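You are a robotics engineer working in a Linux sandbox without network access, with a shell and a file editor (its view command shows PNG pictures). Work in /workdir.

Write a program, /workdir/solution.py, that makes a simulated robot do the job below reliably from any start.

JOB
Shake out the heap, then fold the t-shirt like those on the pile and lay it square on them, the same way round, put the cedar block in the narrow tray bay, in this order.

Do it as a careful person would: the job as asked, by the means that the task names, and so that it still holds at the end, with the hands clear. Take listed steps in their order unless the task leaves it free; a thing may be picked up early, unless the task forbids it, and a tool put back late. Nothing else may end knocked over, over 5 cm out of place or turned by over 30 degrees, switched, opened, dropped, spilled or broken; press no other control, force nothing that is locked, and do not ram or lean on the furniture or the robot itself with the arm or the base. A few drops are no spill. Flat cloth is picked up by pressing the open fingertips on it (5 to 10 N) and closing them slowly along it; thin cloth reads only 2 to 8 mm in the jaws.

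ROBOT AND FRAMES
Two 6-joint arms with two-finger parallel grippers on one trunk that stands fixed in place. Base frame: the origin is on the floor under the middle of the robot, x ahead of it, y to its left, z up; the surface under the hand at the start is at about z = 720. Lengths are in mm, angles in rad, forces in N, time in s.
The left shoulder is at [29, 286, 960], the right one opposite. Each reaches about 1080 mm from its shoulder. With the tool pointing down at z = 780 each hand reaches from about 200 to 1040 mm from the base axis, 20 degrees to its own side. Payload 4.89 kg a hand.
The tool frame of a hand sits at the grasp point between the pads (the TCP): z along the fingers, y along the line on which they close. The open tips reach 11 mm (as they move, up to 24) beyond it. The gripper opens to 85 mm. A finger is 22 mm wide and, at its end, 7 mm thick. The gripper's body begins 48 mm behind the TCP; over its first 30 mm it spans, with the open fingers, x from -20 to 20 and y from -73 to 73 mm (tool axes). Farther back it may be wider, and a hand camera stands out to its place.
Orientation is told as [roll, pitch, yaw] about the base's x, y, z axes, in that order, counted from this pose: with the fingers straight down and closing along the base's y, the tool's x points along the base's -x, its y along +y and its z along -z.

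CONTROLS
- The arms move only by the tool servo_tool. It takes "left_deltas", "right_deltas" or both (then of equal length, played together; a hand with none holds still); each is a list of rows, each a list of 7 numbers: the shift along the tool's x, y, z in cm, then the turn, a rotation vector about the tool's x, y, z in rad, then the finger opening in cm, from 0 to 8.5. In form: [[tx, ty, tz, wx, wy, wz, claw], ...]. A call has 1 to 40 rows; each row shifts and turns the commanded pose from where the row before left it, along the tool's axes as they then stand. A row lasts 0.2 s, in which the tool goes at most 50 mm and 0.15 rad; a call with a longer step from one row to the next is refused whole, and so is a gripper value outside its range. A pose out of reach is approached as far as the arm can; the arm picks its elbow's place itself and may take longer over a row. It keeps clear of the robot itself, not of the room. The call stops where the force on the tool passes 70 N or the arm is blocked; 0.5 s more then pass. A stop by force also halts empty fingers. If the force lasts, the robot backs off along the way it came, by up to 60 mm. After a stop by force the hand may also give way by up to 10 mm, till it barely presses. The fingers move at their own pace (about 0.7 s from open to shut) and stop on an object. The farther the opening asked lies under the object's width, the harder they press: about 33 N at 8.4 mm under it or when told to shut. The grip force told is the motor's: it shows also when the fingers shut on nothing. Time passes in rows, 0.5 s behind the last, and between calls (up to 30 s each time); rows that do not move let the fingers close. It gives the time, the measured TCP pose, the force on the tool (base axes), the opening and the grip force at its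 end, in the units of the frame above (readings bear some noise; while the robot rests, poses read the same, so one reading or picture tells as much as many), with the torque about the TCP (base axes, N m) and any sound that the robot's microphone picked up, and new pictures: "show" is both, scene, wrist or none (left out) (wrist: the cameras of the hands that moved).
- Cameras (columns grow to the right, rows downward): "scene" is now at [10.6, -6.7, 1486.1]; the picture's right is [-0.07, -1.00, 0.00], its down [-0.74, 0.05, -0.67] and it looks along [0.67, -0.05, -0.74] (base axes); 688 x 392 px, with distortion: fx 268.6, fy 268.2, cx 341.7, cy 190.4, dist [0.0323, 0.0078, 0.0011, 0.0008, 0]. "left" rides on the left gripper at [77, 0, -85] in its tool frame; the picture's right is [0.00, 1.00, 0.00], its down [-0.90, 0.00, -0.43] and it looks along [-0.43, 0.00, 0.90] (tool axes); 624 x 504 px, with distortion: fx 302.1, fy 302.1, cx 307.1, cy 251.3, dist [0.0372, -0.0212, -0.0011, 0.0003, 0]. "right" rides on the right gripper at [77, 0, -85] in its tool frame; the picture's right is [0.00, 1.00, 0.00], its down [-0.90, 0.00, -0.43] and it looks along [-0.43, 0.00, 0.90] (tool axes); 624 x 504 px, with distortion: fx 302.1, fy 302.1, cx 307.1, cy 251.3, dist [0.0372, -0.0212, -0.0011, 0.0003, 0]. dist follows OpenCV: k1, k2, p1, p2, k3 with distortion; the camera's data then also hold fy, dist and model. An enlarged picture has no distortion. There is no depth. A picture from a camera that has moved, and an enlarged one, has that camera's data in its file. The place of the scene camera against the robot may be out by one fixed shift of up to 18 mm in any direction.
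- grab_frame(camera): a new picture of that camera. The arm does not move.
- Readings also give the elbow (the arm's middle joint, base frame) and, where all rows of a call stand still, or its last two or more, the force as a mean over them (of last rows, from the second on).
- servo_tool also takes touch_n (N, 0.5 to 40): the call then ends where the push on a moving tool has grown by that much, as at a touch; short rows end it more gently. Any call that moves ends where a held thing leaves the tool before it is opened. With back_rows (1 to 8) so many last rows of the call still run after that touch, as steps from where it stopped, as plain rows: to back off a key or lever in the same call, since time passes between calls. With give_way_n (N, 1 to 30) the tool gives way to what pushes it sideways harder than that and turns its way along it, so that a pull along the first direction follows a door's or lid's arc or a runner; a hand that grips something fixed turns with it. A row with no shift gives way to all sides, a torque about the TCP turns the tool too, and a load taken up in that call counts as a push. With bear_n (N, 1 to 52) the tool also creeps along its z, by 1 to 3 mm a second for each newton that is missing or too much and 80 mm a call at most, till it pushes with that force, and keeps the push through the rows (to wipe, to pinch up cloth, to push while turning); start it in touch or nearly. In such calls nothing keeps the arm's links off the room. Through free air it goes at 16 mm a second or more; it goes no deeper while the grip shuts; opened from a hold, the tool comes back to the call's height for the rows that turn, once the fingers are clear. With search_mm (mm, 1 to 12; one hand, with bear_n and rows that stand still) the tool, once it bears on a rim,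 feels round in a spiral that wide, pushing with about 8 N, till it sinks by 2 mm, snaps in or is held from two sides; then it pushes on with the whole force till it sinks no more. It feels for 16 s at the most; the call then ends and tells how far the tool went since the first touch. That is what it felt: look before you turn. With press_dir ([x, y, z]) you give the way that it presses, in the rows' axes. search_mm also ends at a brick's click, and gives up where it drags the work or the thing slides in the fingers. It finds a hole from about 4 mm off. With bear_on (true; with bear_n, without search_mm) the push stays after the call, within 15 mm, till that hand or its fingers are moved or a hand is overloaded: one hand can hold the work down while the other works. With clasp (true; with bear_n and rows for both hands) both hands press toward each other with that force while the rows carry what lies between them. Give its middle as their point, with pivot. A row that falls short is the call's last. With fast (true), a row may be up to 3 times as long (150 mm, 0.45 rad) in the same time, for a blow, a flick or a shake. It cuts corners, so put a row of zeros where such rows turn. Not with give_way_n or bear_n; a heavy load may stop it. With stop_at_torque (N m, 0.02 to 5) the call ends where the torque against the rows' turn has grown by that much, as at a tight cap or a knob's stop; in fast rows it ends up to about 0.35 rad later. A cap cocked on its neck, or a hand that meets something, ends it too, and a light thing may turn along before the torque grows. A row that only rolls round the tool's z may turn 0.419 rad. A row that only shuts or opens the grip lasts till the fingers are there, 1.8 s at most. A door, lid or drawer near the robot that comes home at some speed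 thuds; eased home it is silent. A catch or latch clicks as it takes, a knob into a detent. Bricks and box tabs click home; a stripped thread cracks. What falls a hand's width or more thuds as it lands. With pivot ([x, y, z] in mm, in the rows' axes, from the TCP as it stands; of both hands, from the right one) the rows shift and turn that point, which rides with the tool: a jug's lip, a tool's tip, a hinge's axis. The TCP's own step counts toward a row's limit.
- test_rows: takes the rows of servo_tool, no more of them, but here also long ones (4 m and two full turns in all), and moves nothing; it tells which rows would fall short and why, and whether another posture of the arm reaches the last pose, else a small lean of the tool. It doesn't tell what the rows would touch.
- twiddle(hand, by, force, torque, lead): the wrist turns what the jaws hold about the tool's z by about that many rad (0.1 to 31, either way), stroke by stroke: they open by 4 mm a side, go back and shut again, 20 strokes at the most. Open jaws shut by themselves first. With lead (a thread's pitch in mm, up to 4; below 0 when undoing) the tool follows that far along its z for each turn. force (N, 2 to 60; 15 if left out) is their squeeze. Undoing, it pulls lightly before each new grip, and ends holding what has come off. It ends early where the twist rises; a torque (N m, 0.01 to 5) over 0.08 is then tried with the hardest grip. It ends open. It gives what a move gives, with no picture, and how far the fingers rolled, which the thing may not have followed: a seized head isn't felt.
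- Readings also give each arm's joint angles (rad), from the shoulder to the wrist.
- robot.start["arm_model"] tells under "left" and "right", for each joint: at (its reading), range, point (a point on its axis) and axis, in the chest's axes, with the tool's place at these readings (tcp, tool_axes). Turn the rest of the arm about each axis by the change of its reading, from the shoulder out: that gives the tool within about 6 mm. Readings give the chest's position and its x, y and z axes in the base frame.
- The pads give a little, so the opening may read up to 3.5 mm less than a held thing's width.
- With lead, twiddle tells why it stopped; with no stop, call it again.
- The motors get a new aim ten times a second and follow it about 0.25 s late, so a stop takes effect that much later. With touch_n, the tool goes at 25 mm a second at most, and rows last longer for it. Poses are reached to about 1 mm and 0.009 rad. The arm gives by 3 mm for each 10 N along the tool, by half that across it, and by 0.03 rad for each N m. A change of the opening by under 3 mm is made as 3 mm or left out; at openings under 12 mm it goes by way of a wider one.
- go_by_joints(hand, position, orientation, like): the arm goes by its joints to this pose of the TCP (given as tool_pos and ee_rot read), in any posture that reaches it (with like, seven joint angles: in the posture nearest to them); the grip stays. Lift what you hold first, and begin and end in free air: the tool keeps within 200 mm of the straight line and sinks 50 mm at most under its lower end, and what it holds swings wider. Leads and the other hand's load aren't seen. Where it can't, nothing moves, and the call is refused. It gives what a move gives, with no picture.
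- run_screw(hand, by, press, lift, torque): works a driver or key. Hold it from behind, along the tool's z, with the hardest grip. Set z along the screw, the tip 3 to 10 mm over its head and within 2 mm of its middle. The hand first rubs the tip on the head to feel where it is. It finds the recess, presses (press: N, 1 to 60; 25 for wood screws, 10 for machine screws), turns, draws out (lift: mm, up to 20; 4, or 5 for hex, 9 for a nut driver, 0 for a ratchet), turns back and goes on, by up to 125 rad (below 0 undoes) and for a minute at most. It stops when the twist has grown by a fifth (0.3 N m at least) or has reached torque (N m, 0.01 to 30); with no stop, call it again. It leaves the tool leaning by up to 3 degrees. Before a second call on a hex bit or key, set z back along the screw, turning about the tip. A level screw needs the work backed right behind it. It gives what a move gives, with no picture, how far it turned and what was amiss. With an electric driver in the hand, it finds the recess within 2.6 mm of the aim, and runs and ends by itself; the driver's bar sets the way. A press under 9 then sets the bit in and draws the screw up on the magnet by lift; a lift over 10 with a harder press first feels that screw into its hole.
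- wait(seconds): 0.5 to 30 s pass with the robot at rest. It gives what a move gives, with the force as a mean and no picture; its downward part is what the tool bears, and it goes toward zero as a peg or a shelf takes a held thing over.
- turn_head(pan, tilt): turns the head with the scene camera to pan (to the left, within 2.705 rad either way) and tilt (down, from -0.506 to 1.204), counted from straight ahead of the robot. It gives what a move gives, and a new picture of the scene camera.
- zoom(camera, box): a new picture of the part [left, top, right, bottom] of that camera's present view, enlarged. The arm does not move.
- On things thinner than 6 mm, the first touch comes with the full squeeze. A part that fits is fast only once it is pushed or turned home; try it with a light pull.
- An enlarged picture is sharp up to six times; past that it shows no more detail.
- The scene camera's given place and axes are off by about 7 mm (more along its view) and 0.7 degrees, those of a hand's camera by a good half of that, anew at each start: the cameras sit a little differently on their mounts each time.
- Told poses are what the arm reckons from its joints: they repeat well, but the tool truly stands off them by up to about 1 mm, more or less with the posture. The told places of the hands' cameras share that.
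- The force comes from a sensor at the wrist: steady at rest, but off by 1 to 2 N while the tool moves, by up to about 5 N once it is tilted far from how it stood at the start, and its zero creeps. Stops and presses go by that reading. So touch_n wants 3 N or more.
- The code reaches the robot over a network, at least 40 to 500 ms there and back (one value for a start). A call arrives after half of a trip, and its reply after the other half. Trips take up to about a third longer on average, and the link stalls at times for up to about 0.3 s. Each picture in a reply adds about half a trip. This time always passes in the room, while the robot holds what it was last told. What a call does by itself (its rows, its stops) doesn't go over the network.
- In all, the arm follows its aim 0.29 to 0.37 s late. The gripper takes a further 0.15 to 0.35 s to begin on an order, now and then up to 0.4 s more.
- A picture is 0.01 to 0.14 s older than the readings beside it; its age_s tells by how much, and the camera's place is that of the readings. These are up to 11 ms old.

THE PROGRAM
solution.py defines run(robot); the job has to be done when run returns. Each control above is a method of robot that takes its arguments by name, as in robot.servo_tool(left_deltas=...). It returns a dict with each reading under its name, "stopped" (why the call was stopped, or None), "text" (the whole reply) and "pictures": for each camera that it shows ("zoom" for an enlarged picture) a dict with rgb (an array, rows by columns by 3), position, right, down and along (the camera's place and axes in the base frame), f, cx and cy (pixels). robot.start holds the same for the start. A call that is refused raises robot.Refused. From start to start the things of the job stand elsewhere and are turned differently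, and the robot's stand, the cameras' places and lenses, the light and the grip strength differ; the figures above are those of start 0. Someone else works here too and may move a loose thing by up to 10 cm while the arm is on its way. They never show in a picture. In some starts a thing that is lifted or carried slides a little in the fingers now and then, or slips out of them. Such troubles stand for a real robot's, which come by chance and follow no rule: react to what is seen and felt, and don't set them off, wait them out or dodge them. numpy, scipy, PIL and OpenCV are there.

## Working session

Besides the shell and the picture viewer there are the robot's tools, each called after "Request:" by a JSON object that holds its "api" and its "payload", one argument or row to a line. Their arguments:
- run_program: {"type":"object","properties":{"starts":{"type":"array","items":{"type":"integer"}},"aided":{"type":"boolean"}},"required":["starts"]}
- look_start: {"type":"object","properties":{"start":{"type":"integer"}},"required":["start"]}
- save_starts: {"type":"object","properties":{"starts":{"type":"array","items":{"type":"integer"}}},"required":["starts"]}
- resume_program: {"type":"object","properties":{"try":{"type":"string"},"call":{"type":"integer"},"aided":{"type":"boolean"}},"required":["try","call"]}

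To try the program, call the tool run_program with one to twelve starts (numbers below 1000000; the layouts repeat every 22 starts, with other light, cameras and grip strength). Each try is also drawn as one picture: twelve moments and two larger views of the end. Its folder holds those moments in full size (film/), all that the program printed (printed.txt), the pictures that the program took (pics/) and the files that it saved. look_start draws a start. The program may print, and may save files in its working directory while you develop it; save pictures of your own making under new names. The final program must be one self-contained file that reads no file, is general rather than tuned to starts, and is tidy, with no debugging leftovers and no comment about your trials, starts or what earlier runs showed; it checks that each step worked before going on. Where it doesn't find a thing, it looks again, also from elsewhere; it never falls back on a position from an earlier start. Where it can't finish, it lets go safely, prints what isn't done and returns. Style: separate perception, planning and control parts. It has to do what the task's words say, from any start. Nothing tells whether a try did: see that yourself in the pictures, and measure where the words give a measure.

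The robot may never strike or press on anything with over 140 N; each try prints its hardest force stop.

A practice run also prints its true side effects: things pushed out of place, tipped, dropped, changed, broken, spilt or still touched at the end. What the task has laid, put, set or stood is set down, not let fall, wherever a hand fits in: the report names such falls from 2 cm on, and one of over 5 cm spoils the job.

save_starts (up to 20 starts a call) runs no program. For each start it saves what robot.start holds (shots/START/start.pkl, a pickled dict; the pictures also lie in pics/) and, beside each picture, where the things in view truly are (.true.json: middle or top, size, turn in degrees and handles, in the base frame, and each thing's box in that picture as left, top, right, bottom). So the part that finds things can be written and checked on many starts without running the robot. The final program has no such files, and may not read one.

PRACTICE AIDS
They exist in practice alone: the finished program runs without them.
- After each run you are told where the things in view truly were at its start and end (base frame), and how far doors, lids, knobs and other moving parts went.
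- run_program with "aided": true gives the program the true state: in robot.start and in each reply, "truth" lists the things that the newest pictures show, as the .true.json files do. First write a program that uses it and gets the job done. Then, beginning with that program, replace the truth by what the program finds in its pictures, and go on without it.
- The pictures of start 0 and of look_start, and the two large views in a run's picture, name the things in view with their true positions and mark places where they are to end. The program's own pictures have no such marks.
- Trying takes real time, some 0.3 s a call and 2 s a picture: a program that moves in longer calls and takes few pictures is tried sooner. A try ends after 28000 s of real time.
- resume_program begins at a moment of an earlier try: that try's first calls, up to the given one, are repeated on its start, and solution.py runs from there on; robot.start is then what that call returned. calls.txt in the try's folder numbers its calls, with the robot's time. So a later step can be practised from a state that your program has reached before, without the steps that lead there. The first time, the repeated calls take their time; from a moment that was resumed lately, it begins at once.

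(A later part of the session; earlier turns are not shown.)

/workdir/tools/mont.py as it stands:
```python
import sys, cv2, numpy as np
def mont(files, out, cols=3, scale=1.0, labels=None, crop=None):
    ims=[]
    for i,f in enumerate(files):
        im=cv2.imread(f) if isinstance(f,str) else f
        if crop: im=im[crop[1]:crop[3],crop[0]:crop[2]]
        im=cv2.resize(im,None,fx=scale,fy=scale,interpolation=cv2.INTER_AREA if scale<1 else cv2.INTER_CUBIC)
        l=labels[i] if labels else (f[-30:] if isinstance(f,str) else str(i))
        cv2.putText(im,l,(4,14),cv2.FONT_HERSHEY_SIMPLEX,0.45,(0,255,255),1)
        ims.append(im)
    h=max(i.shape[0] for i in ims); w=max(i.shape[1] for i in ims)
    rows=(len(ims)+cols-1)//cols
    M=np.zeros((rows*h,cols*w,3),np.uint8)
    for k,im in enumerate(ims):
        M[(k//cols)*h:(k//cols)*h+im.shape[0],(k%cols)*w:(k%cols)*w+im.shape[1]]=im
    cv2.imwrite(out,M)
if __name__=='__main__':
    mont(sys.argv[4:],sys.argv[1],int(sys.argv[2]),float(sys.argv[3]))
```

Request:
{"api": "run_program", "payload": {
  "starts": [0,5,8,9,10,14,16,22],
  "aided": true
}}

```text
start 0: the program ran to its end; ended at 73 s after 20 calls; force stops 0; side effects: none; picture: runs/005_start0/film.png
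truly, at the start (base frame, mm): pink t-shirt middle [695.0, 29.0, 755.0], its own corners (two of the hem, then the upper outer ends) [[700.0, 110.0, 722.0], [718.0, 34.0, 721.0], [597.0, 12.0, 721.0], [768.0, 90.0, 723.0]], the middle of its top edge [642.0, -62.0, 721.0], 17% lying open; cedar block middle [540.0, 277.0, 731.0], turned -103.0 degrees; narrow tray bay top [566.0, -317.0, 724.0], turned -112.0 degrees; folded pink t-shirt middle [724.0, -376.0, 755.0], turned -111.0 degrees; white clothes tray middle [699.0, -370.0, 728.0], turned -112.0 degrees
truly, at the end (base frame, mm): pink t-shirt middle [599.0, 42.0, 733.0], its own corners (two of the hem, then the upper outer ends) [[573.0, 192.0, 725.0], [626.0, -10.0, 731.0], [726.0, -103.0, 725.0], [637.0, 184.0, 725.0]], the middle of its top edge [742.0, -6.0, 722.0], 42% lying open; cedar block middle [540.0, 277.0, 731.0], turned -103.0 degrees; narrow tray bay top [566.0, -317.0, 724.0], turned -112.0 degrees; folded pink t-shirt middle [724.0, -376.0, 755.0], turned -111.0 degrees; white clothes tray middle [699.0, -370.0, 728.0], turned -112.0 degrees; folded black t-shirt middle [729.0, -382.0, 734.0], turned -112.0 degrees
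229, 901] F[0.3, 0.6, -1.0] o4.0 g32 R [694, 44, 746] F[-0.4, -0.6, 4.9] o40.0 g0
pinch n=4 t=20.1 r172  L [695, 229, 901] F[0.3, 0.4, -0.7] o4.0 g33 R [694, 44, 748] F[-1.0, 1.4, 6.2] o5.6 g7
 n=30 t=28.4 r253  L [551, 420, 1001] F[0.0, 0.7, 0.4] o84.8 g0 R [694, -221, 902] F[0.1, 0.4, 0.0] o5.2 g5
   TRUTH [[670, 183, 722], [772, 63, 737], [700, -224, 874], [776, 191, 722]] neck [715.0, -58.0, 722.0] open 0.33 top 893.0
down n=10 t=33.0 r292  L [670, 170, 749] F[-1.1, -2.4, 14.0] o41.2 g3 R [694, -221, 902] F[0.4, 0.5, -0.1] o5.2 g5
pinch n=4 t=36.9 r330  L [670, 170, 752] F[0.3, -2.3, 5.5] o4.4 g33 R [694, -221, 902] F[0.1, 0.7, -0.3] o5.2 g5
 n=32 t=45.3 r408  L [695, 280, 800] F[-0.6, -0.3, -0.1] o4.4 g33 R [550, -419, 1000] F[0.4, 0.1, 0.1] o85.2 g0
   TRUTH [[688, 278, 721], [676, 69, 721], [732, -130, 721], [753, 234, 724]] neck [774.0, 39.0, 722.0] open 0.34 top 800.0
down n=15 t=50.0 r443  L [695, 280, 800] F[-0.5, -0.7, 0.2] o4.4 g32 R [685, 78, 748] F[-1.4, -1.6, 8.1] o40.4 g1
pinch n=4 t=53.6 r479  L [695, 280, 800] F[-0.5, -0.9, 0.0] o4.4 g32 R [685, 78, 751] F[0.7, 0.2, 4.9] o4.4 g33
 n=12 t=57.0 r506  L [642, 193, 1250] F[0.1, -15.4, -0.4] o4.8 g33 R [646, -58, 1250] F[0.0, 14.5, -1.2] o4.8 g33
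    SHORT left 6 ['time: 57.0', 'left_opening: 4.8', 'left_finger_force: 33.2', 'right_opening: 4.8', 'right_finger_force: 32.6']
stretch n=8 t=58.4 r515 stopped in row 3 (right hand): the force on the tool changed by as much as was asked; the commanded pose now lies on the row's line, as far along as the tool got L [642, 191, 1250] F[0.4, -12.4, -0.5] o4.4 g33 R [645, -57, 1251] F[-0.3, 11.3, -1.2] o4.4 g33
   TRUTH [[632, 196, 1165], [676, -15, 1114], [672, -121, 1033], [663, 214, 1094]] neck [715.0, -4.0, 1040.0] open 0.18 top 1256.0
sep 238.02477698810657
 n=6 t=61.2 r532  L [506, 189, 1199] F[0.8, -8.6, -0.3] o4.4 g33 R [507, -52, 1198] F[0.6, 8.1, -0.9] o4.4 g32
fling n=7 t=63.7 r554  L [507, 191, 754] F[0.6, -9.5, 2.0] o4.4 g34 R [507, -52, 754] F[1.1, 9.8, 1.1] o4.4 g33
 n=14 t=68.6 r576  L [776, 69, 1095] F[0.5, 0.2, 0.5] o85.2 g0 R [498, -450, 1002] F[0.2, 0.3, 0.0] o40.4 g0
   TRUTH [[573, 192, 725], [626, -10, 731], [726, -103, 725], [637, 184, 725]] neck [742.0, -6.0, 722.0] open 0.42 top 769.0
 n=12 t=72.5 r579  L [501, 479, 998] F[0.1, -0.6, -0.1] o85.2 g0 R [498, -450, 1002] F[-0.1, 0.4, 0.4] o40.4 g0
   TRUTH [[573, 192, 725], [626, -10, 731], [726, -103, 725], [637, 184, 725]] neck [742.0, -6.0, 722.0] open 0.42 top 769.0
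wall 1263

start 5: the program ran to its end; ended at 72 s after 20 calls; force stops 0; side effects: none; picture: runs/005_start5/film.png
truly, at the start (base frame, mm): pink t-shirt middle [645.0, 79.0, 755.0], its own corners (two of the hem, then the upper outer ends) [[650.0, 160.0, 722.0], [668.0, 84.0, 721.0], [547.0, 62.0, 721.0], [718.0, 140.0, 723.0]], the middle of its top edge [592.0, -12.0, 721.0], 17% lying open; cedar block middle [503.0, 328.0, 731.0], turned -110.0 degrees; narrow tray bay top [505.0, -324.0, 724.0], turned -112.0 degrees; folded pink t-shirt middle [663.0, -384.0, 755.0], turned -112.0 degrees; white clothes tray middle [638.0, -378.0, 728.0], turned -112.0 degrees; folded black t-shirt middle [667.0, -390.0, 734.0], turned -113.0 degrees
truly, at the end (base frame, mm): pink t-shirt middle [619.0, 48.0, 733.0], its own corners (two of the hem, then the upper outer ends) [[462.0, 264.0, 735.0], [663.0, 75.0, 723.0], [691.0, -6.0, 721.0], [734.0, 29.0, 739.0]], the middle of its top edge [722.0, -66.0, 747.0], 48% lying open; cedar block middle [503.0, 328.0, 731.0], turned -110.0 degrees; narrow tray bay top [505.0, -324.0, 724.0], turned -112.0 degrees; folded pink t-shirt middle [663.0, -384.0, 755.0], turned -112.0 degrees; white clothes tray middle [638.0, -378.0, 728.0], turned -112.0 degrees; folded black t-shirt middle [667.0, -390.0, 734.0], turned -113.0 degrees
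79, 232, 722], [664, 256, 753], [616, 111, 721], [620, 156, 725]] neck [668.0, 86.0, 742.0] open 0.16 top 898.0
down n=9 t=13.1 r115  L [645, 279, 901] F[0.5, 0.0, -0.2] o4.5 g37 R [617, 124, 747] F[-0.4, 0.7, 4.7] o40.3 g1
pinch n=4 t=16.9 r151  L [645, 279, 901] F[0.2, -0.8, -0.3] o4.5 g37 R [618, 124, 748] F[0.0, 2.0, 6.1] o4.0 g36
 n=29 t=24.6 r228  L [550, 420, 1000] F[0.1, -0.5, 0.4] o85.1 g0 R [643, -171, 902] F[-0.7, 0.6, -0.7] o4.0 g37
   TRUTH [[586, 223, 728], [713, 84, 735], [632, -179, 868], [712, 235, 721]] neck [690.0, -13.0, 722.0] open 0.34 top 891.0
down n=9 t=27.6 r272  L [587, 211, 746] F[-0.5, -0.4, 7.5] o40.8 g1 R [643, -171, 902] F[0.7, 0.9, -0.7] o4.0 g37
pinch n=4 t=34.6 r352  L [587, 211, 747] F[0.5, -1.1, 5.9] o3.5 g15 R [643, -171, 902] F[0.4, 0.8, -0.5] o4.0 g37
 n=32 t=42.8 r407  L [645, 330, 798] F[0.1, -1.1, 0.2] o3.5 g15 R [550, -420, 1001] F[-0.1, 0.1, -0.5] o84.8 g0
   TRUTH [[646, 330, 780], [665, 85, 733], [580, -137, 721], [649, 66, 742]] neck [760.0, -50.0, 722.0] open 0.39 top 790.0
down n=15 t=47.0 r432  L [645, 330, 798] F[0.8, -0.7, 0.3] o3.5 g16 R [670, 77, 751] F[-2.5, 2.2, 17.1] o41.6 g5
pinch n=4 t=54.4 r488  L [645, 329, 798] F[0.4, -1.7, 0.3] o3.5 g15 R [670, 76, 755] F[0.1, 2.3, 6.0] o2.9 g5
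 n=12 t=57.7 r509  L [596, 248, 1250] F[0.5, -1.3, -0.4] o3.5 g16 R [597, -12, 1248] F[1.3, 1.1, -2.0] o1.9 g37
stretch n=8 t=59.3 r518 stopped in row 5 (right hand): the force on the tool changed by as much as was asked; the commanded pose now lies on the row's line, as far along as the tool got L [596, 259, 1250] F[0.2, -2.2, -0.2] o3.5 g16 R [597, -23, 1249] F[0.7, 2.1, -1.0] o1.9 g37
   TRUTH [[602, 260, 1233], [542, 105, 1002], [545, 18, 945], [675, 38, 970]] neck [644.0, -32.0, 973.0] open 0.19 top 1247.0
sep 272.10363343991156
 n=6 t=61.7 r528  L [455, 254, 1200] F[0.0, -1.8, 0.2] o3.5 g15 R [456, -17, 1200] F[0.4, 1.0, -0.5] o1.9 g37
fling n=7 t=64.2 r543  L [456, 256, 752] F[0.2, -1.7, 0.3] o3.5 g15 R [455, -16, 752] F[0.9, 1.7, -0.8] o1.9 g36
 n=15 t=68.6 r557  L [725, 120, 1099] F[0.3, 0.0, 0.3] o85.1 g0 R [498, -450, 1000] F[0.0, 0.9, -0.3] o40.0 g0
   TRUTH [[462, 264, 735], [663, 75, 723], [691, -6, 721], [734, 29, 739]] neck [722.0, -66.0, 747.0] open 0.48 top 770.0
 n=10 t=71.7 r561  L [499, 480, 999] F[0.3, -0.8, 0.4] o85.1 g0 R [498, -450, 1000] F[0.2, 0.8, -0.9] o40.0 g0
   TRUTH [[462, 264, 735], [663, 75, 723], [691, -6, 721], [734, 29, 739]] neck [722.0, -66.0, 747.0] open 0.48 top 770.0
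wall 1280

start 8: the program ran to its end; ended at 50 s after 16 calls; force stops 0; side effects: none; picture: runs/005_start8/film.png
truly, at the start (base frame, mm): pink t-shirt middle [745.0, 79.0, 755.0], its own corners (two of the hem, then the upper outer ends) [[750.0, 160.0, 722.0], [768.0, 84.0, 721.0], [647.0, 62.0, 721.0], [818.0, 140.0, 723.0]], the middle of its top edge [692.0, -12.0, 721.0], 17% lying open; cedar block middle [616.0, 349.0, 731.0], turned -87.0 degrees; narrow tray bay top [586.0, -313.0, 724.0], turned -98.0 degrees; folded pink t-shirt middle [754.0, -332.0, 755.0], turned -97.0 degrees; folded black t-shirt middle [759.0, -342.0, 734.0], turned -98.0 degrees; white clothes tray middle [728.0, -332.0, 728.0], turned -98.0 degrees
truly, at the end (base frame, mm): pink t-shirt middle [615.0, 146.0, 732.0], its own corners (two of the hem, then the upper outer ends) [[663.0, 340.0, 753.0], [792.0, 125.0, 724.0], [569.0, -122.0, 724.0], [589.0, 298.0, 743.0]], the middle of its top edge [691.0, 96.0, 726.0], 42% lying open; cedar block middle [623.0, 347.0, 731.0], turned -96.0 degrees; narrow tray bay top [586.0, -313.0, 724.0], turned -98.0 degrees; folded pink t-shirt middle [754.0, -332.0, 755.0], turned -97.0 degrees; white clothes tray middle [728.0, -332.0, 728.0], turned -98.0 degrees; folded black t-shirt middle [759.0, -342.0, 734.0], turned -98.0 degrees
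wall 720
variant 1
   TRUTH [[750, 160, 722], [768, 84, 721], [647, 62, 721], [818, 140, 723]] neck [692.0, -12.0, 721.0] open 0.17 top 847.0
 n=12 t=4.2 r26  L [746, 79, 805] F[-0.1, 0.9, 0.0] o4.4 g31 R [551, -349, 1050] F[0.2, -0.5, 0.3] o85.1 g0
 n=18 t=8.8 r70  L [744, 279, 900] F[0.0, 0.2, -1.1] o4.4 g31 R [745, -121, 950] F[0.0, -0.4, 0.4] o85.1 g0
   TRUTH [[682, 223, 729], [761, 250, 751], [744, 87, 721], [700, 160, 724]] neck [816.0, 84.0, 744.0] open 0.16 top 896.0
down n=8 t=11.2 r90  L [744, 279, 900] F[-0.4, -0.3, -2.1] o4.4 g31 R [744, 100, 746] F[-1.0, 0.0, 4.2] o40.5 g1
pinch n=4 t=13.9 r118  L [744, 279, 900] F[-0.4, -0.5, -2.2] o4.4 g30 R [745, 100, 748] F[-1.1, 0.1, 6.1] o4.4 g30
 n=30 t=21.7 r195  L [550, 420, 1000] F[0.1, 1.1, -0.7] o85.1 g0 R [744, -170, 901] F[0.5, 0.1, -0.2] o3.9 g31
   TRUTH [[726, 314, 732], [818, 114, 734], [749, -172, 871], [798, 215, 725]] neck [739.0, -37.0, 722.0] open 0.37 top 893.0
down n=11 t=24.9 r220  L [799, 204, 748] F[-1.5, 0.6, 7.0] o40.0 g0 R [744, -170, 901] F[0.7, -0.1, -0.1] o3.9 g31
pinch n=4 t=32.2 r305  L [800, 204, 750] F[0.2, 1.2, 5.7] o6.0 g7 R [744, -170, 901] F[0.4, 0.1, -0.3] o3.9 g31
 n=12 t=35.4 r356  L [697, 355, 1249] F[0.4, -5.4, -1.1] o4.4 g31 R [694, -112, 1250] F[-0.3, 6.6, -0.1] o4.4 g30
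stretch n=8 t=36.7 r368 stopped in row 3 (right hand): the force on the tool changed by as much as was asked; the commanded pose now lies on the row's line, as far along as the tool got L [696, 358, 1250] F[0.9, -6.5, -1.1] o4.4 g31 R [693, -115, 1251] F[-0.4, 6.7, 0.2] o4.4 g31
   TRUTH [[698, 380, 1094], [691, 147, 1004], [708, -116, 1223], [712, 358, 1208]] neck [700.0, 122.0, 1109.0] open 0.2 top 1247.0
sep 462.81194993358616
 n=6 t=38.8 r387  L [556, 350, 1199] F[0.8, -4.1, -1.4] o4.4 g30 R [556, -113, 1200] F[-0.4, 4.9, 0.6] o4.4 g31
fling n=7 t=41.0 r410  L [556, 354, 754] F[0.1, -5.7, 1.4] o3.9 g31 R [556, -114, 752] F[-0.2, 6.2, 0.9] o3.9 g31
 n=15 t=46.1 r436  L [828, 120, 1096] F[0.5, 0.6, -1.0] o85.1 g0 R [500, -451, 999] F[-0.2, -0.1, 0.6] o40.0 g0
   TRUTH [[663, 340, 753], [792, 125, 724], [569, -122, 724], [589, 298, 743]] neck [691.0, 96.0, 726.0] open 0.42 top 772.0
 n=12 t=49.4 r441  L [500, 482, 999] F[0.3, 0.8, -1.6] o85.1 g0 R [500, -451, 1000] F[0.3, 0.0, 0.0] o40.0 g0
   TRUTH [[663, 340, 753], [792, 125, 724], [569, -122, 724], [589, 298, 743]] neck [691.0, 96.0, 726.0] open 0.42 top 772.0
wall 1162

start 9: the program ran to its end; ended at 57 s after 16 calls; force stops 0; side effects: none; picture: runs/005_start9/film.png
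truly, at the start (base frame, mm): pink t-shirt middle [725.0, 97.0, 755.0], its own corners (two of the hem, then the upper outer ends) [[720.0, 16.0, 722.0], [702.0, 92.0, 721.0], [823.0, 114.0, 721.0], [652.0, 36.0, 723.0]], the middle of its top edge [778.0, 188.0, 721.0], 17% lying open; cedar block middle [584.0, 314.0, 731.0], turned -57.0 degrees; narrow tray bay top [608.0, -334.0, 724.0], turned -89.0 degrees; folded pink t-shirt middle [776.0, -329.0, 755.0], turned -89.0 degrees; white clothes tray middle [751.0, -332.0, 728.0], turned -89.0 degrees; folded black t-shirt middle [784.0, -332.0, 734.0], turned -90.0 degrees
truly, at the end (base frame, mm): pink t-shirt middle [648.0, 136.0, 728.0], its own corners (two of the hem, then the upper outer ends) [[726.0, -11.0, 722.0], [760.0, 308.0, 721.0], [549.0, 390.0, 721.0], [531.0, -122.0, 730.0]], the middle of its top edge [622.0, 132.0, 722.0], 62% lying open; cedar block middle [537.0, 315.0, 731.0], turned -72.0 degrees; narrow tray bay top [608.0, -334.0, 724.0], turned -89.0 degrees; white clothes tray middle [751.0, -332.0, 728.0], turned -89.0 degrees; folded pink t-shirt middle [776.0, -329.0, 755.0], turned -89.0 degrees; folded black t-shirt middle [784.0, -332.0, 734.0], turned -90.0 degrees
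wall 687
variant 1
   TRUTH [[720, 16, 722], [702, 92, 721], [823, 114, 721], [652, 36, 723]] neck [778.0, 188.0, 721.0] open 0.17 top 848.0
 n=10 t=4.7 r28  L [725, 97, 805] F[-0.3, -0.2, 0.7] o4.2 g41 R [550, -350, 1050] F[0.4, 0.2, 0.2] o85.1 g0
 n=18 t=9.8 r76  L [726, 295, 899] F[0.0, -0.4, -0.4] o4.2 g40 R [724, -104, 950] F[0.7, 0.2, 0.7] o85.1 g0
   TRUTH [[772, 189, 738], [705, 253, 752], [761, 180, 721], [752, 58, 727]] neck [692.0, 225.0, 722.0] open 0.23 top 895.0
down n=8 t=13.0 r99  L [726, 295, 899] F[-0.7, -0.1, 0.1] o4.2 g41 R [753, 71, 745] F[0.6, -1.1, 2.1] o39.9 g0
pinch n=4 t=20.3 r145  L [725, 295, 899] F[-0.4, 0.0, -0.2] o4.2 g40 R [752, 72, 746] F[0.0, 1.4, 6.4] o3.4 g7
 n=31 t=29.1 r218  L [550, 422, 1001] F[-0.5, -0.6, 0.3] o85.1 g0 R [725, -153, 901] F[0.3, 0.2, 0.1] o3.4 g6
   TRUTH [[714, 99, 721], [818, 275, 722], [655, 292, 721], [725, -154, 883]] neck [692.0, 32.0, 722.0] open 0.42 top 897.0
down n=8 t=31.5 r238  L [656, 279, 745] F[-0.4, 0.4, 5.2] o40.3 g1 R [725, -153, 901] F[0.4, 0.0, -0.4] o3.4 g6
pinch n=4 t=38.8 r291  L [656, 280, 746] F[0.4, 0.4, 7.0] o4.6 g6 R [725, -153, 901] F[0.5, 0.0, -0.5] o3.4 g6
 n=12 t=41.8 r315  L [676, 371, 1250] F[-0.7, -1.5, 0.9] o4.6 g6 R [676, -98, 1250] F[0.8, -0.5, 0.2] o3.4 g6
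stretch n=8 t=43.7 r327 stopped in row 6 (right hand): the force on the tool changed by as much as was asked; the commanded pose now lies on the row's line, as far along as the tool got L [676, 391, 1249] F[-1.0, -2.7, 0.9] o4.6 g6 R [676, -118, 1250] F[0.4, 1.5, 0.6] o3.4 g6
   TRUTH [[680, -15, 879], [708, 316, 886], [689, 392, 1227], [682, -119, 1233]] neck [668.0, 138.0, 1141.0] open 0.17 top 1249.0
sep 499.70071610701115
 n=6 t=45.7 r341  L [536, 387, 1200] F[-1.3, -2.3, 0.8] o4.6 g6 R [535, -112, 1200] F[-0.2, 0.9, 1.3] o3.4 g6
fling n=7 t=47.9 r366  L [534, 387, 752] F[0.2, -2.1, 1.7] o4.6 g5 R [536, -114, 752] F[0.6, 0.3, 1.7] o3.4 g6
 n=15 t=53.0 r384  L [807, 136, 1098] F[-0.7, 0.1, 0.5] o85.1 g0 R [502, -450, 1000] F[0.2, -0.6, -0.1] o40.3 g0
   TRUTH [[726, -11, 722], [760, 308, 721], [549, 390, 721], [531, -122, 730]] neck [622.0, 132.0, 722.0] open 0.62 top 757.0
 n=11 t=56.9 r388  L [500, 479, 1000] F[-0.4, -0.3, 0.4] o85.1 g0 R [502, -450, 1000] F[0.0, 0.2, 0.3] o40.3 g0
   TRUTH [[726, -11, 722], [760, 308, 721], [549, 390, 721], [531, -122, 730]] neck [622.0, 132.0, 722.0] open 0.62 top 757.0
wall 1076

start 10: the program ran to its end; ended at 57 s after 16 calls; force stops 0; side effects: none; picture: runs/005_start10/film.png
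truly, at the start (base frame, mm): pink t-shirt middle [725.0, 97.0, 755.0], its own corners (two of the hem, then the upper outer ends) [[720.0, 16.0, 722.0], [702.0, 92.0, 721.0], [823.0, 114.0, 721.0], [652.0, 36.0, 723.0]], the middle of its top edge [778.0, 188.0, 721.0], 17% lying open; cedar block middle [579.0, 345.0, 731.0], turned -55.0 degrees; narrow tray bay top [604.0, -338.0, 724.0], turned -95.0 degrees; folded pink t-shirt middle [772.0, -350.0, 755.0], turned -95.0 degrees; white clothes tray middle [747.0, -351.0, 728.0], turned -95.0 degrees; folded black t-shirt middle [778.0, -358.0, 734.0], turned -96.0 degrees
truly, at the end (base frame, mm): pink t-shirt middle [637.0, 141.0, 727.0], its own corners (two of the hem, then the upper outer ends) [[763.0, -28.0, 722.0], [770.0, 307.0, 722.0], [547.0, 381.0, 721.0], [527.0, -119.0, 727.0]], the middle of its top edge [624.0, 130.0, 722.0], 63% lying open; cedar block middle [520.0, 335.0, 731.0], turned -61.0 degrees; narrow tray bay top [604.0, -338.0, 724.0], turned -95.0 degrees; folded pink t-shirt middle [772.0, -350.0, 755.0], turned -95.0 degrees; white clothes tray middle [747.0, -351.0, 728.0], turned -95.0 degrees; folded black t-shirt middle [778.0, -358.0, 734.0], turned -96.0 degrees
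wall 682
variant 1
   TRUTH [[720, 16, 722], [702, 92, 721], [823, 114, 721], [652, 36, 723]] neck [778.0, 188.0, 721.0] open 0.17 top 848.0
 n=11 t=4.9 r26  L [725, 97, 805] F[0.1, 0.0, 0.6] o4.4 g33 R [550, -350, 1050] F[0.5, 0.0, 0.1] o85.3 g0
 n=18 t=9.4 r70  L [725, 298, 899] F[0.1, 0.0, -1.1] o4.4 g33 R [725, -102, 949] F[0.5, -0.3, -0.1] o85.3 g0
   TRUTH [[778, 201, 722], [705, 248, 762], [745, 201, 721], [765, 71, 728]] neck [679.0, 226.0, 722.0] open 0.23 top 897.0
down n=8 t=11.8 r90  L [725, 298, 899] F[0.2, 0.1, -0.5] o4.4 g32 R [765, 82, 746] F[-0.4, 0.1, 0.6] o40.0 g0
pinch n=4 t=19.2 r160  L [725, 298, 899] F[-0.1, -0.2, -0.7] o4.4 g32 R [766, 83, 746] F[-0.7, 0.9, 5.9] o3.6 g6
 n=31 t=27.2 r232  L [550, 419, 1000] F[0.2, 0.1, 0.1] o85.3 g0 R [723, -154, 900] F[0.2, 0.4, 0.5] o3.6 g6
   TRUTH [[694, 144, 729], [826, 252, 722], [652, 267, 721], [723, -154, 883]] neck [701.0, 12.0, 722.0] open 0.33 top 899.0
down n=9 t=30.1 r257  L [652, 256, 746] F[-0.9, 0.0, 5.9] o40.3 g0 R [724, -154, 900] F[0.3, 0.3, 0.2] o3.6 g6
pinch n=4 t=37.6 r328  L [653, 255, 748] F[0.5, -2.2, 5.5] o5.2 g6 R [724, -154, 900] F[0.0, 0.3, -0.2] o3.6 g5
 n=12 t=40.8 r354  L [676, 373, 1250] F[-1.0, -0.1, -0.3] o5.2 g5 R [676, -96, 1250] F[-0.2, 1.0, -0.5] o3.6 g6
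stretch n=8 t=42.4 r366 stopped in row 5 (right hand): the force on the tool changed by as much as was asked; the commanded pose now lies on the row's line, as far along as the tool got L [676, 386, 1249] F[-1.0, -2.1, 0.0] o5.2 g6 R [676, -109, 1250] F[0.1, 2.3, -0.5] o3.9 g6
   TRUTH [[671, 13, 890], [708, 338, 907], [686, 387, 1219], [681, -110, 1233]] neck [672.0, 144.0, 1131.0] open 0.15 top 1252.0
sep 484.9023439023096
 n=6 t=44.6 r383  L [535, 379, 1200] F[-1.3, -1.4, 0.1] o5.2 g6 R [535, -105, 1199] F[0.0, 1.9, -0.4] o3.6 g6
fling n=7 t=47.0 r407  L [535, 381, 753] F[-0.8, -1.5, 1.7] o5.2 g6 R [535, -107, 753] F[0.1, 2.0, 0.6] o3.9 g6
 n=15 t=52.2 r425  L [808, 140, 1098] F[0.1, 0.0, -0.2] o85.3 g0 R [502, -449, 1000] F[-0.3, -0.2, -0.2] o40.0 g0
   TRUTH [[763, -28, 722], [770, 307, 722], [547, 381, 721], [527, -119, 727]] neck [624.0, 130.0, 722.0] open 0.63 top 754.0
 n=11 t=56.2 r429  L [502, 480, 1001] F[0.0, 0.0, -0.1] o85.3 g0 R [502, -449, 1000] F[0.0, -0.2, 0.0] o40.0 g0
   TRUTH [[763, -28, 722], [770, 307, 722], [547, 381, 721], [527, -119, 727]] neck [624.0, 130.0, 722.0] open 0.63 top 754.0
wall 1112

start 14: the program ran to its end; ended at 78 s after 20 calls; force stops 0; side effects: none; picture: runs/005_start14/film.png
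truly, at the start (base frame, mm): pink t-shirt middle [745.0, 79.0, 755.0], its own corners (two of the hem, then the upper outer ends) [[750.0, 160.0, 722.0], [768.0, 84.0, 721.0], [647.0, 62.0, 721.0], [818.0, 140.0, 723.0]], the middle of its top edge [692.0, -12.0, 721.0], 17% lying open; cedar block middle [601.0, 344.0, 731.0], turned -99.0 degrees; narrow tray bay top [611.0, -368.0, 724.0], turned -97.0 degrees; folded pink t-shirt middle [779.0, -385.0, 755.0], turned -96.0 degrees; white clothes tray middle [754.0, -385.0, 728.0], turned -97.0 degrees; folded black t-shirt middle [785.0, -395.0, 734.0], turned -98.0 degrees
truly, at the end (base frame, mm): pink t-shirt middle [667.0, 278.0, 743.0], its own corners (two of the hem, then the upper outer ends) [[665.0, 297.0, 779.0], [739.0, 268.0, 763.0], [595.0, 291.0, 721.0], [619.0, 357.0, 739.0]], the middle of its top edge [624.0, 208.0, 734.0], 19% lying open; cedar block middle [583.0, 348.0, 731.0], turned -126.0 degrees; narrow tray bay top [611.0, -368.0, 724.0], turned -97.0 degrees; folded pink t-shirt middle [779.0, -385.0, 755.0], turned -96.0 degrees; white clothes tray middle [754.0, -385.0, 728.0], turned -97.0 degrees; folded black t-shirt middle [785.0, -395.0, 734.0], turned -98.0 degrees
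50] F[0.1, -0.2, 0.3] o85.2 g0
   TRUTH [[690, 235, 722], [770, 253, 753], [741, 111, 721], [742, 199, 724]] neck [752.0, 110.0, 738.0] open 0.16 top 899.0
down n=9 t=13.1 r103  L [745, 279, 900] F[0.1, 0.1, -0.8] o4.4 g35 R [742, 124, 748] F[-0.7, 0.4, 9.7] o40.8 g2
pinch n=4 t=20.5 r174  L [745, 279, 900] F[0.1, -0.4, -1.3] o4.4 g35 R [742, 123, 751] F[1.0, 0.3, 6.3] o4.8 g5
 n=30 t=29.3 r254  L [551, 420, 1001] F[0.2, 0.4, 0.2] o85.2 g0 R [745, -170, 901] F[0.1, -0.4, -0.4] o2.8 g35
   TRUTH [[732, 240, 722], [722, 58, 721], [743, -173, 871], [807, -57, 721]] neck [754.0, -170.0, 890.0] open 0.31 top 896.0
down n=10 t=32.7 r280  L [731, 228, 746] F[-1.7, -0.6, 8.0] o40.8 g2 R [744, -169, 901] F[0.0, -0.6, -0.4] o2.8 g35
pinch n=4 t=35.9 r309  L [732, 228, 748] F[-1.6, -1.1, 6.0] o2.4 g35 R [744, -169, 901] F[0.4, -0.5, -0.2] o2.8 g35
 n=33 t=44.4 r380  L [745, 330, 800] F[-0.1, -0.6, 0.0] o2.4 g35 R [550, -420, 1001] F[-0.2, -0.6, -0.3] o84.8 g0
   TRUTH [[735, 234, 726], [728, 204, 724], [689, -116, 728], [826, 6, 721]] neck [786.0, -171.0, 732.0] open 0.39 top 793.0
down n=17 t=49.2 r412  L [745, 329, 800] F[0.0, 0.0, -0.4] o2.4 g35 R [730, 192, 747] F[-1.6, 0.0, 8.6] o40.0 g1
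pinch n=4 t=56.6 r469  L [745, 329, 800] F[-0.4, -1.2, -0.6] o2.4 g35 R [731, 193, 748] F[0.5, 1.2, 5.9] o4.4 g4
 n=13 t=60.2 r494 stopped in row 13 (right hand): the held thing left the tool; the commanded pose is now the measured one L [697, 247, 1250] F[0.2, 0.0, -0.1] o1.6 g35 R [692, -11, 1248] F[0.3, 0.5, 0.5] o0.0 g28
stretch n=8 t=62.6 r509  L [697, 287, 1250] F[-0.3, -0.2, -0.1] o1.6 g35 R [692, -51, 1249] F[0.2, 1.1, 0.4] o0.0 g28
   TRUTH [[752, 304, 1103], [741, 293, 1035], [659, 290, 748], [705, 318, 785]] neck [681.0, 202.0, 740.0] open 0.13 top 1236.0
sep 327.9338840660995
 n=6 t=65.2 r526  L [556, 283, 1200] F[-0.1, 0.1, -0.3] o1.6 g34 R [555, -45, 1200] F[0.4, 0.7, 0.5] o0.0 g28
fling n=7 t=68.3 r551  L [554, 282, 753] F[0.4, 0.1, 2.5] o1.6 g35 R [555, -44, 752] F[-0.1, 0.6, 0.1] o0.0 g28
 n=14 t=73.4 r571  L [825, 119, 1100] F[0.1, 0.2, 0.1] o85.2 g0 R [500, -450, 1000] F[0.2, -0.2, 0.1] o40.0 g0
   TRUTH [[665, 297, 779], [739, 268, 763], [595, 291, 721], [619, 357, 739]] neck [624.0, 208.0, 734.0] open 0.19 top 786.0
 n=12 t=77.2 r575  L [501, 481, 1000] F[0.0, -0.5, 0.0] o85.2 g0 R [500, -449, 999] F[0.5, -0.4, 0.1] o40.0 g0
   TRUTH [[665, 297, 779], [739, 268, 763], [595, 291, 721], [619, 357, 739]] neck [624.0, 208.0, 734.0] open 0.19 top 786.0
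wall 1260

start 16: the program ran to its end; ended at 57 s after 15 calls; force stops 0; side effects: none; picture: runs/005_start16/film.png
truly, at the start (base frame, mm): pink t-shirt middle [725.0, 97.0, 755.0], its own corners (two of the hem, then the upper outer ends) [[720.0, 16.0, 722.0], [702.0, 92.0, 721.0], [823.0, 114.0, 721.0], [652.0, 36.0, 723.0]], the middle of its top edge [778.0, 188.0, 721.0], 17% lying open; cedar block middle [600.0, 364.0, 731.0], turned -89.0 degrees; narrow tray bay top [617.0, -360.0, 724.0], turned -86.0 degrees; folded pink t-shirt middle [785.0, -345.0, 755.0], turned -86.0 degrees; white clothes tray middle [760.0, -350.0, 728.0], turned -86.0 degrees; folded black t-shirt middle [795.0, -345.0, 734.0], turned -87.0 degrees
truly, at the end (base frame, mm): pink t-shirt middle [644.0, 152.0, 726.0], its own corners (two of the hem, then the upper outer ends) [[866.0, -19.0, 722.0], [874.0, 319.0, 730.0], [542.0, 390.0, 725.0], [529.0, -108.0, 727.0]], the middle of its top edge [624.0, 144.0, 722.0], 73% lying open; cedar block middle [601.0, 364.0, 731.0], turned -89.0 degrees; narrow tray bay top [617.0, -360.0, 724.0], turned -86.0 degrees; white clothes tray middle [760.0, -350.0, 728.0], turned -86.0 degrees; folded pink t-shirt middle [785.0, -345.0, 755.0], turned -86.0 degrees; folded black t-shirt middle [795.0, -345.0, 734.0], turned -87.0 degrees
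wall 684
variant 0
   TRUTH [[720, 16, 722], [702, 92, 721], [823, 114, 721], [652, 36, 723]] neck [778.0, 188.0, 721.0] open 0.17 top 848.0
 n=10 t=5.1 r28  L [725, 97, 805] F[0.2, 0.3, 0.8] o4.5 g24 R [550, -350, 1050] F[-0.3, 0.7, 0.3] o85.2 g0
 n=18 t=9.8 r73  L [725, 297, 900] F[0.5, -0.3, -0.2] o4.5 g24 R [725, -102, 950] F[0.3, 0.5, 0.3] o85.2 g0
   TRUTH [[780, 188, 729], [709, 244, 757], [741, 210, 721], [770, 64, 728]] neck [675.0, 225.0, 722.0] open 0.23 top 895.0
down n=8 t=12.5 r94  L [725, 297, 900] F[0.1, -0.7, -0.4] o4.5 g25 R [770, 77, 745] F[0.0, 0.4, 1.0] o39.6 g0
pinch n=4 t=20.5 r157  L [725, 297, 900] F[0.2, -0.8, -0.5] o4.5 g24 R [771, 77, 745] F[0.3, 1.6, 6.2] o4.5 g4
 n=31 t=28.7 r227  L [550, 420, 1000] F[0.4, -0.3, -0.2] o85.2 g0 R [724, -152, 901] F[0.2, 0.4, 0.3] o3.3 g25
   TRUTH [[676, 137, 728], [802, 273, 722], [644, 277, 721], [723, -153, 885]] neck [704.0, 15.0, 722.0] open 0.38 top 901.0
down n=9 t=32.1 r252  L [644, 265, 746] F[-0.8, -0.1, 5.0] o39.9 g0 R [724, -152, 901] F[0.2, 0.7, 0.1] o3.3 g24
pinch n=4 t=35.3 r283  L [645, 265, 747] F[-0.4, 0.4, 6.1] o4.8 g25 R [724, -152, 901] F[0.0, 0.9, 0.1] o3.3 g25
 n=12 t=38.7 r312  L [677, 370, 1250] F[-0.1, -0.9, -0.5] o4.8 g25 R [675, -98, 1250] F[0.0, 0.9, 0.6] o3.3 g25
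stretch n=8 t=40.6 r326 stopped in row 6 (left hand): the force on the tool changed by as much as was asked; the commanded pose now lies on the row's line, as far along as the tool got L [677, 386, 1250] F[0.2, -2.5, -0.4] o4.8 g24 R [675, -114, 1249] F[0.2, 3.3, 0.8] o3.3 g25
   TRUTH [[670, 0, 891], [717, 322, 908], [684, 386, 1224], [679, -115, 1234]] neck [685.0, 141.0, 1144.0] open 0.15 top 1252.0
sep 489.9020003960776
lay n=21 t=46.4 r371  L [535, 383, 752] F[0.0, -1.8, 0.1] o4.8 g25 R [536, -110, 753] F[0.3, 2.7, 1.5] o3.3 g24
 n=15 t=52.3 r392  L [805, 136, 1099] F[0.0, 0.3, -0.4] o85.2 g0 R [500, -449, 1001] F[0.3, 0.9, 0.6] o39.9 g0
   TRUTH [[866, -19, 722], [874, 319, 730], [542, 390, 725], [529, -108, 727]] neck [624.0, 144.0, 722.0] open 0.73 top 754.0
 n=11 t=55.9 r396  L [500, 480, 1000] F[0.5, 0.2, -0.2] o85.2 g0 R [501, -449, 1001] F[0.4, 0.7, 0.0] o39.9 g0
   TRUTH [[866, -19, 722], [874, 319, 730], [542, 390, 725], [529, -108, 727]] neck [624.0, 144.0, 722.0] open 0.73 top 754.0
wall 1081

start 22: the program ran to its end; ended at 80 s after 20 calls; force stops 0; side effects: none; picture: runs/005_start22/film.png
truly, at the start (base frame, mm): pink t-shirt middle [695.0, 29.0, 755.0], its own corners (two of the hem, then the upper outer ends) [[700.0, 110.0, 722.0], [718.0, 34.0, 721.0], [597.0, 12.0, 721.0], [768.0, 90.0, 723.0]], the middle of its top edge [642.0, -62.0, 721.0], 17% lying open; cedar block middle [540.0, 277.0, 731.0], turned -103.0 degrees; narrow tray bay top [566.0, -317.0, 724.0], turned -112.0 degrees; folded pink t-shirt middle [724.0, -376.0, 755.0], turned -111.0 degrees; white clothes tray middle [699.0, -370.0, 728.0], turned -112.0 degrees; folded black t-shirt middle [729.0, -382.0, 734.0], turned -112.0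 degrees
truly, at the end (base frame, mm): pink t-shirt middle [595.0, 48.0, 731.0], its own corners (two of the hem, then the upper outer ends) [[538.0, 224.0, 730.0], [790.0, 70.0, 731.0], [706.0, -111.0, 735.0], [651.0, 213.0, 730.0]], the middle of its top edge [648.0, -34.0, 749.0], 44% lying open; cedar block middle [540.0, 277.0, 731.0], turned -103.0 degrees; narrow tray bay top [566.0, -317.0, 724.0], turned -112.0 degrees; folded pink t-shirt middle [724.0, -376.0, 755.0], turned -111.0 degrees; white clothes tray middle [699.0, -370.0, 728.0], turned -112.0 degrees; folded black t-shirt middle [729.0, -382.0, 734.0], turned -112.0 degrees
] F[-0.2, 0.0, -0.5] o4.5 g23
   TRUTH [[676, 160, 723], [775, 66, 736], [691, -218, 868], [784, 199, 721]] neck [712.0, -60.0, 722.0] open 0.32 top 892.0
down n=11 t=32.9 r294  L [678, 147, 750] F[-2.4, -2.3, 14.7] o42.3 g3 R [695, -218, 901] F[-0.5, 0.7, -0.6] o4.5 g23
pinch n=4 t=40.2 r366  L [677, 147, 754] F[0.2, -1.8, 6.5] o6.6 g8 R [695, -218, 901] F[-0.7, 0.8, -0.4] o4.5 g23
 n=32 t=49.2 r440  L [694, 280, 802] F[-0.2, -0.1, 0.4] o4.9 g23 R [551, -421, 1000] F[-0.2, -0.2, 0.0] o84.7 g0
   TRUTH [[698, 297, 758], [680, 76, 721], [648, -100, 721], [720, 268, 721]] neck [754.0, 54.0, 722.0] open 0.32 top 802.0
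down n=15 t=53.6 r474  L [693, 280, 803] F[-0.1, -0.5, -0.5] o4.9 g23 R [685, 88, 753] F[-3.7, -0.3, 19.5] o42.3 g4
pinch n=4 t=61.0 r537  L [693, 280, 802] F[-0.2, -0.9, -0.5] o4.9 g23 R [685, 88, 757] F[1.4, 0.4, 6.1] o4.5 g6
 n=12 t=64.3 r561  L [644, 192, 1250] F[-1.1, -18.2, -0.5] o7.7 g23 R [645, -54, 1251] F[1.3, 18.6, -0.8] o3.8 g23
    SHORT left 7 ['time: 64.3', 'left_opening: 7.7', 'left_finger_force: 22.6', 'right_opening: 3.8', 'right_finger_force: 22.8']
    SHORT right 7 ['time: 64.3', 'left_opening: 7.7', 'left_finger_force: 22.6', 'right_opening: 3.8', 'right_finger_force: 22.8']
stretch n=8 t=65.7 r571 stopped in row 3 (left hand): the force on the tool changed by as much as was asked; the commanded pose now lies on the row's line, as far along as the tool got L [644, 189, 1251] F[-1.3, -14.3, -0.7] o6.6 g23 R [644, -53, 1251] F[0.5, 15.1, -0.7] o3.5 g23
   TRUTH [[663, 205, 1208], [638, 61, 947], [675, -120, 1026], [707, 204, 1118]] neck [696.0, -37.0, 1098.0] open 0.17 top 1252.0
sep 231.60084850844382
 n=6 t=68.3 r587  L [506, 185, 1198] F[-0.5, -11.1, 0.0] o5.9 g23 R [506, -48, 1200] F[0.4, 11.2, 0.0] o3.5 g22
fling n=7 t=70.5 r608  L [505, 189, 753] F[-0.2, -13.1, 1.2] o6.3 g23 R [507, -51, 754] F[2.6, 13.5, 3.2] o3.5 g23
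 n=14 t=75.3 r629  L [778, 74, 1096] F[-0.5, 0.7, 0.3] o85.0 g0 R [498, -449, 1003] F[-0.3, 0.1, 0.6] o40.2 g0
    SHORT left 7 ['time: 75.3', 'left_opening: 85.0', 'left_finger_force: 0.0', 'right_opening: 40.2', 'right_finger_force: 0.1']
   TRUTH [[538, 224, 730], [790, 70, 731], [706, -111, 735], [651, 213, 730]] neck [648.0, -34.0, 749.0] open 0.44 top 765.0
 n=12 t=79.8 r632  L [501, 478, 998] F[0.2, 0.1, -0.3] o85.0 g0 R [498, -449, 1003] F[-0.3, 0.1, 0.2] o40.2 g0
   TRUTH [[538, 224, 730], [790, 70, 731], [706, -111, 735], [651, 213, 730]] neck [648.0, -34.0, 749.0] open 0.44 top 765.0
wall 1316
```

```bash
cd /workdir; F=""; for s in 0 5 8 9 10 16; do F="$F $(ls runs/005_start$s/pics/*zoom.png | tail -1)"; done; for s in 9 16; do F="$F $(ls runs/005_start$s/pics/*zoom.png | head -2)"; done;  for s in 0 8; do F="$F $(ls runs/005_start$s/pics/*zoom.png | head -1)"; done; python3 tools/mont.py v/a.png 3 0.9 $F
```

```text
(no output)
```

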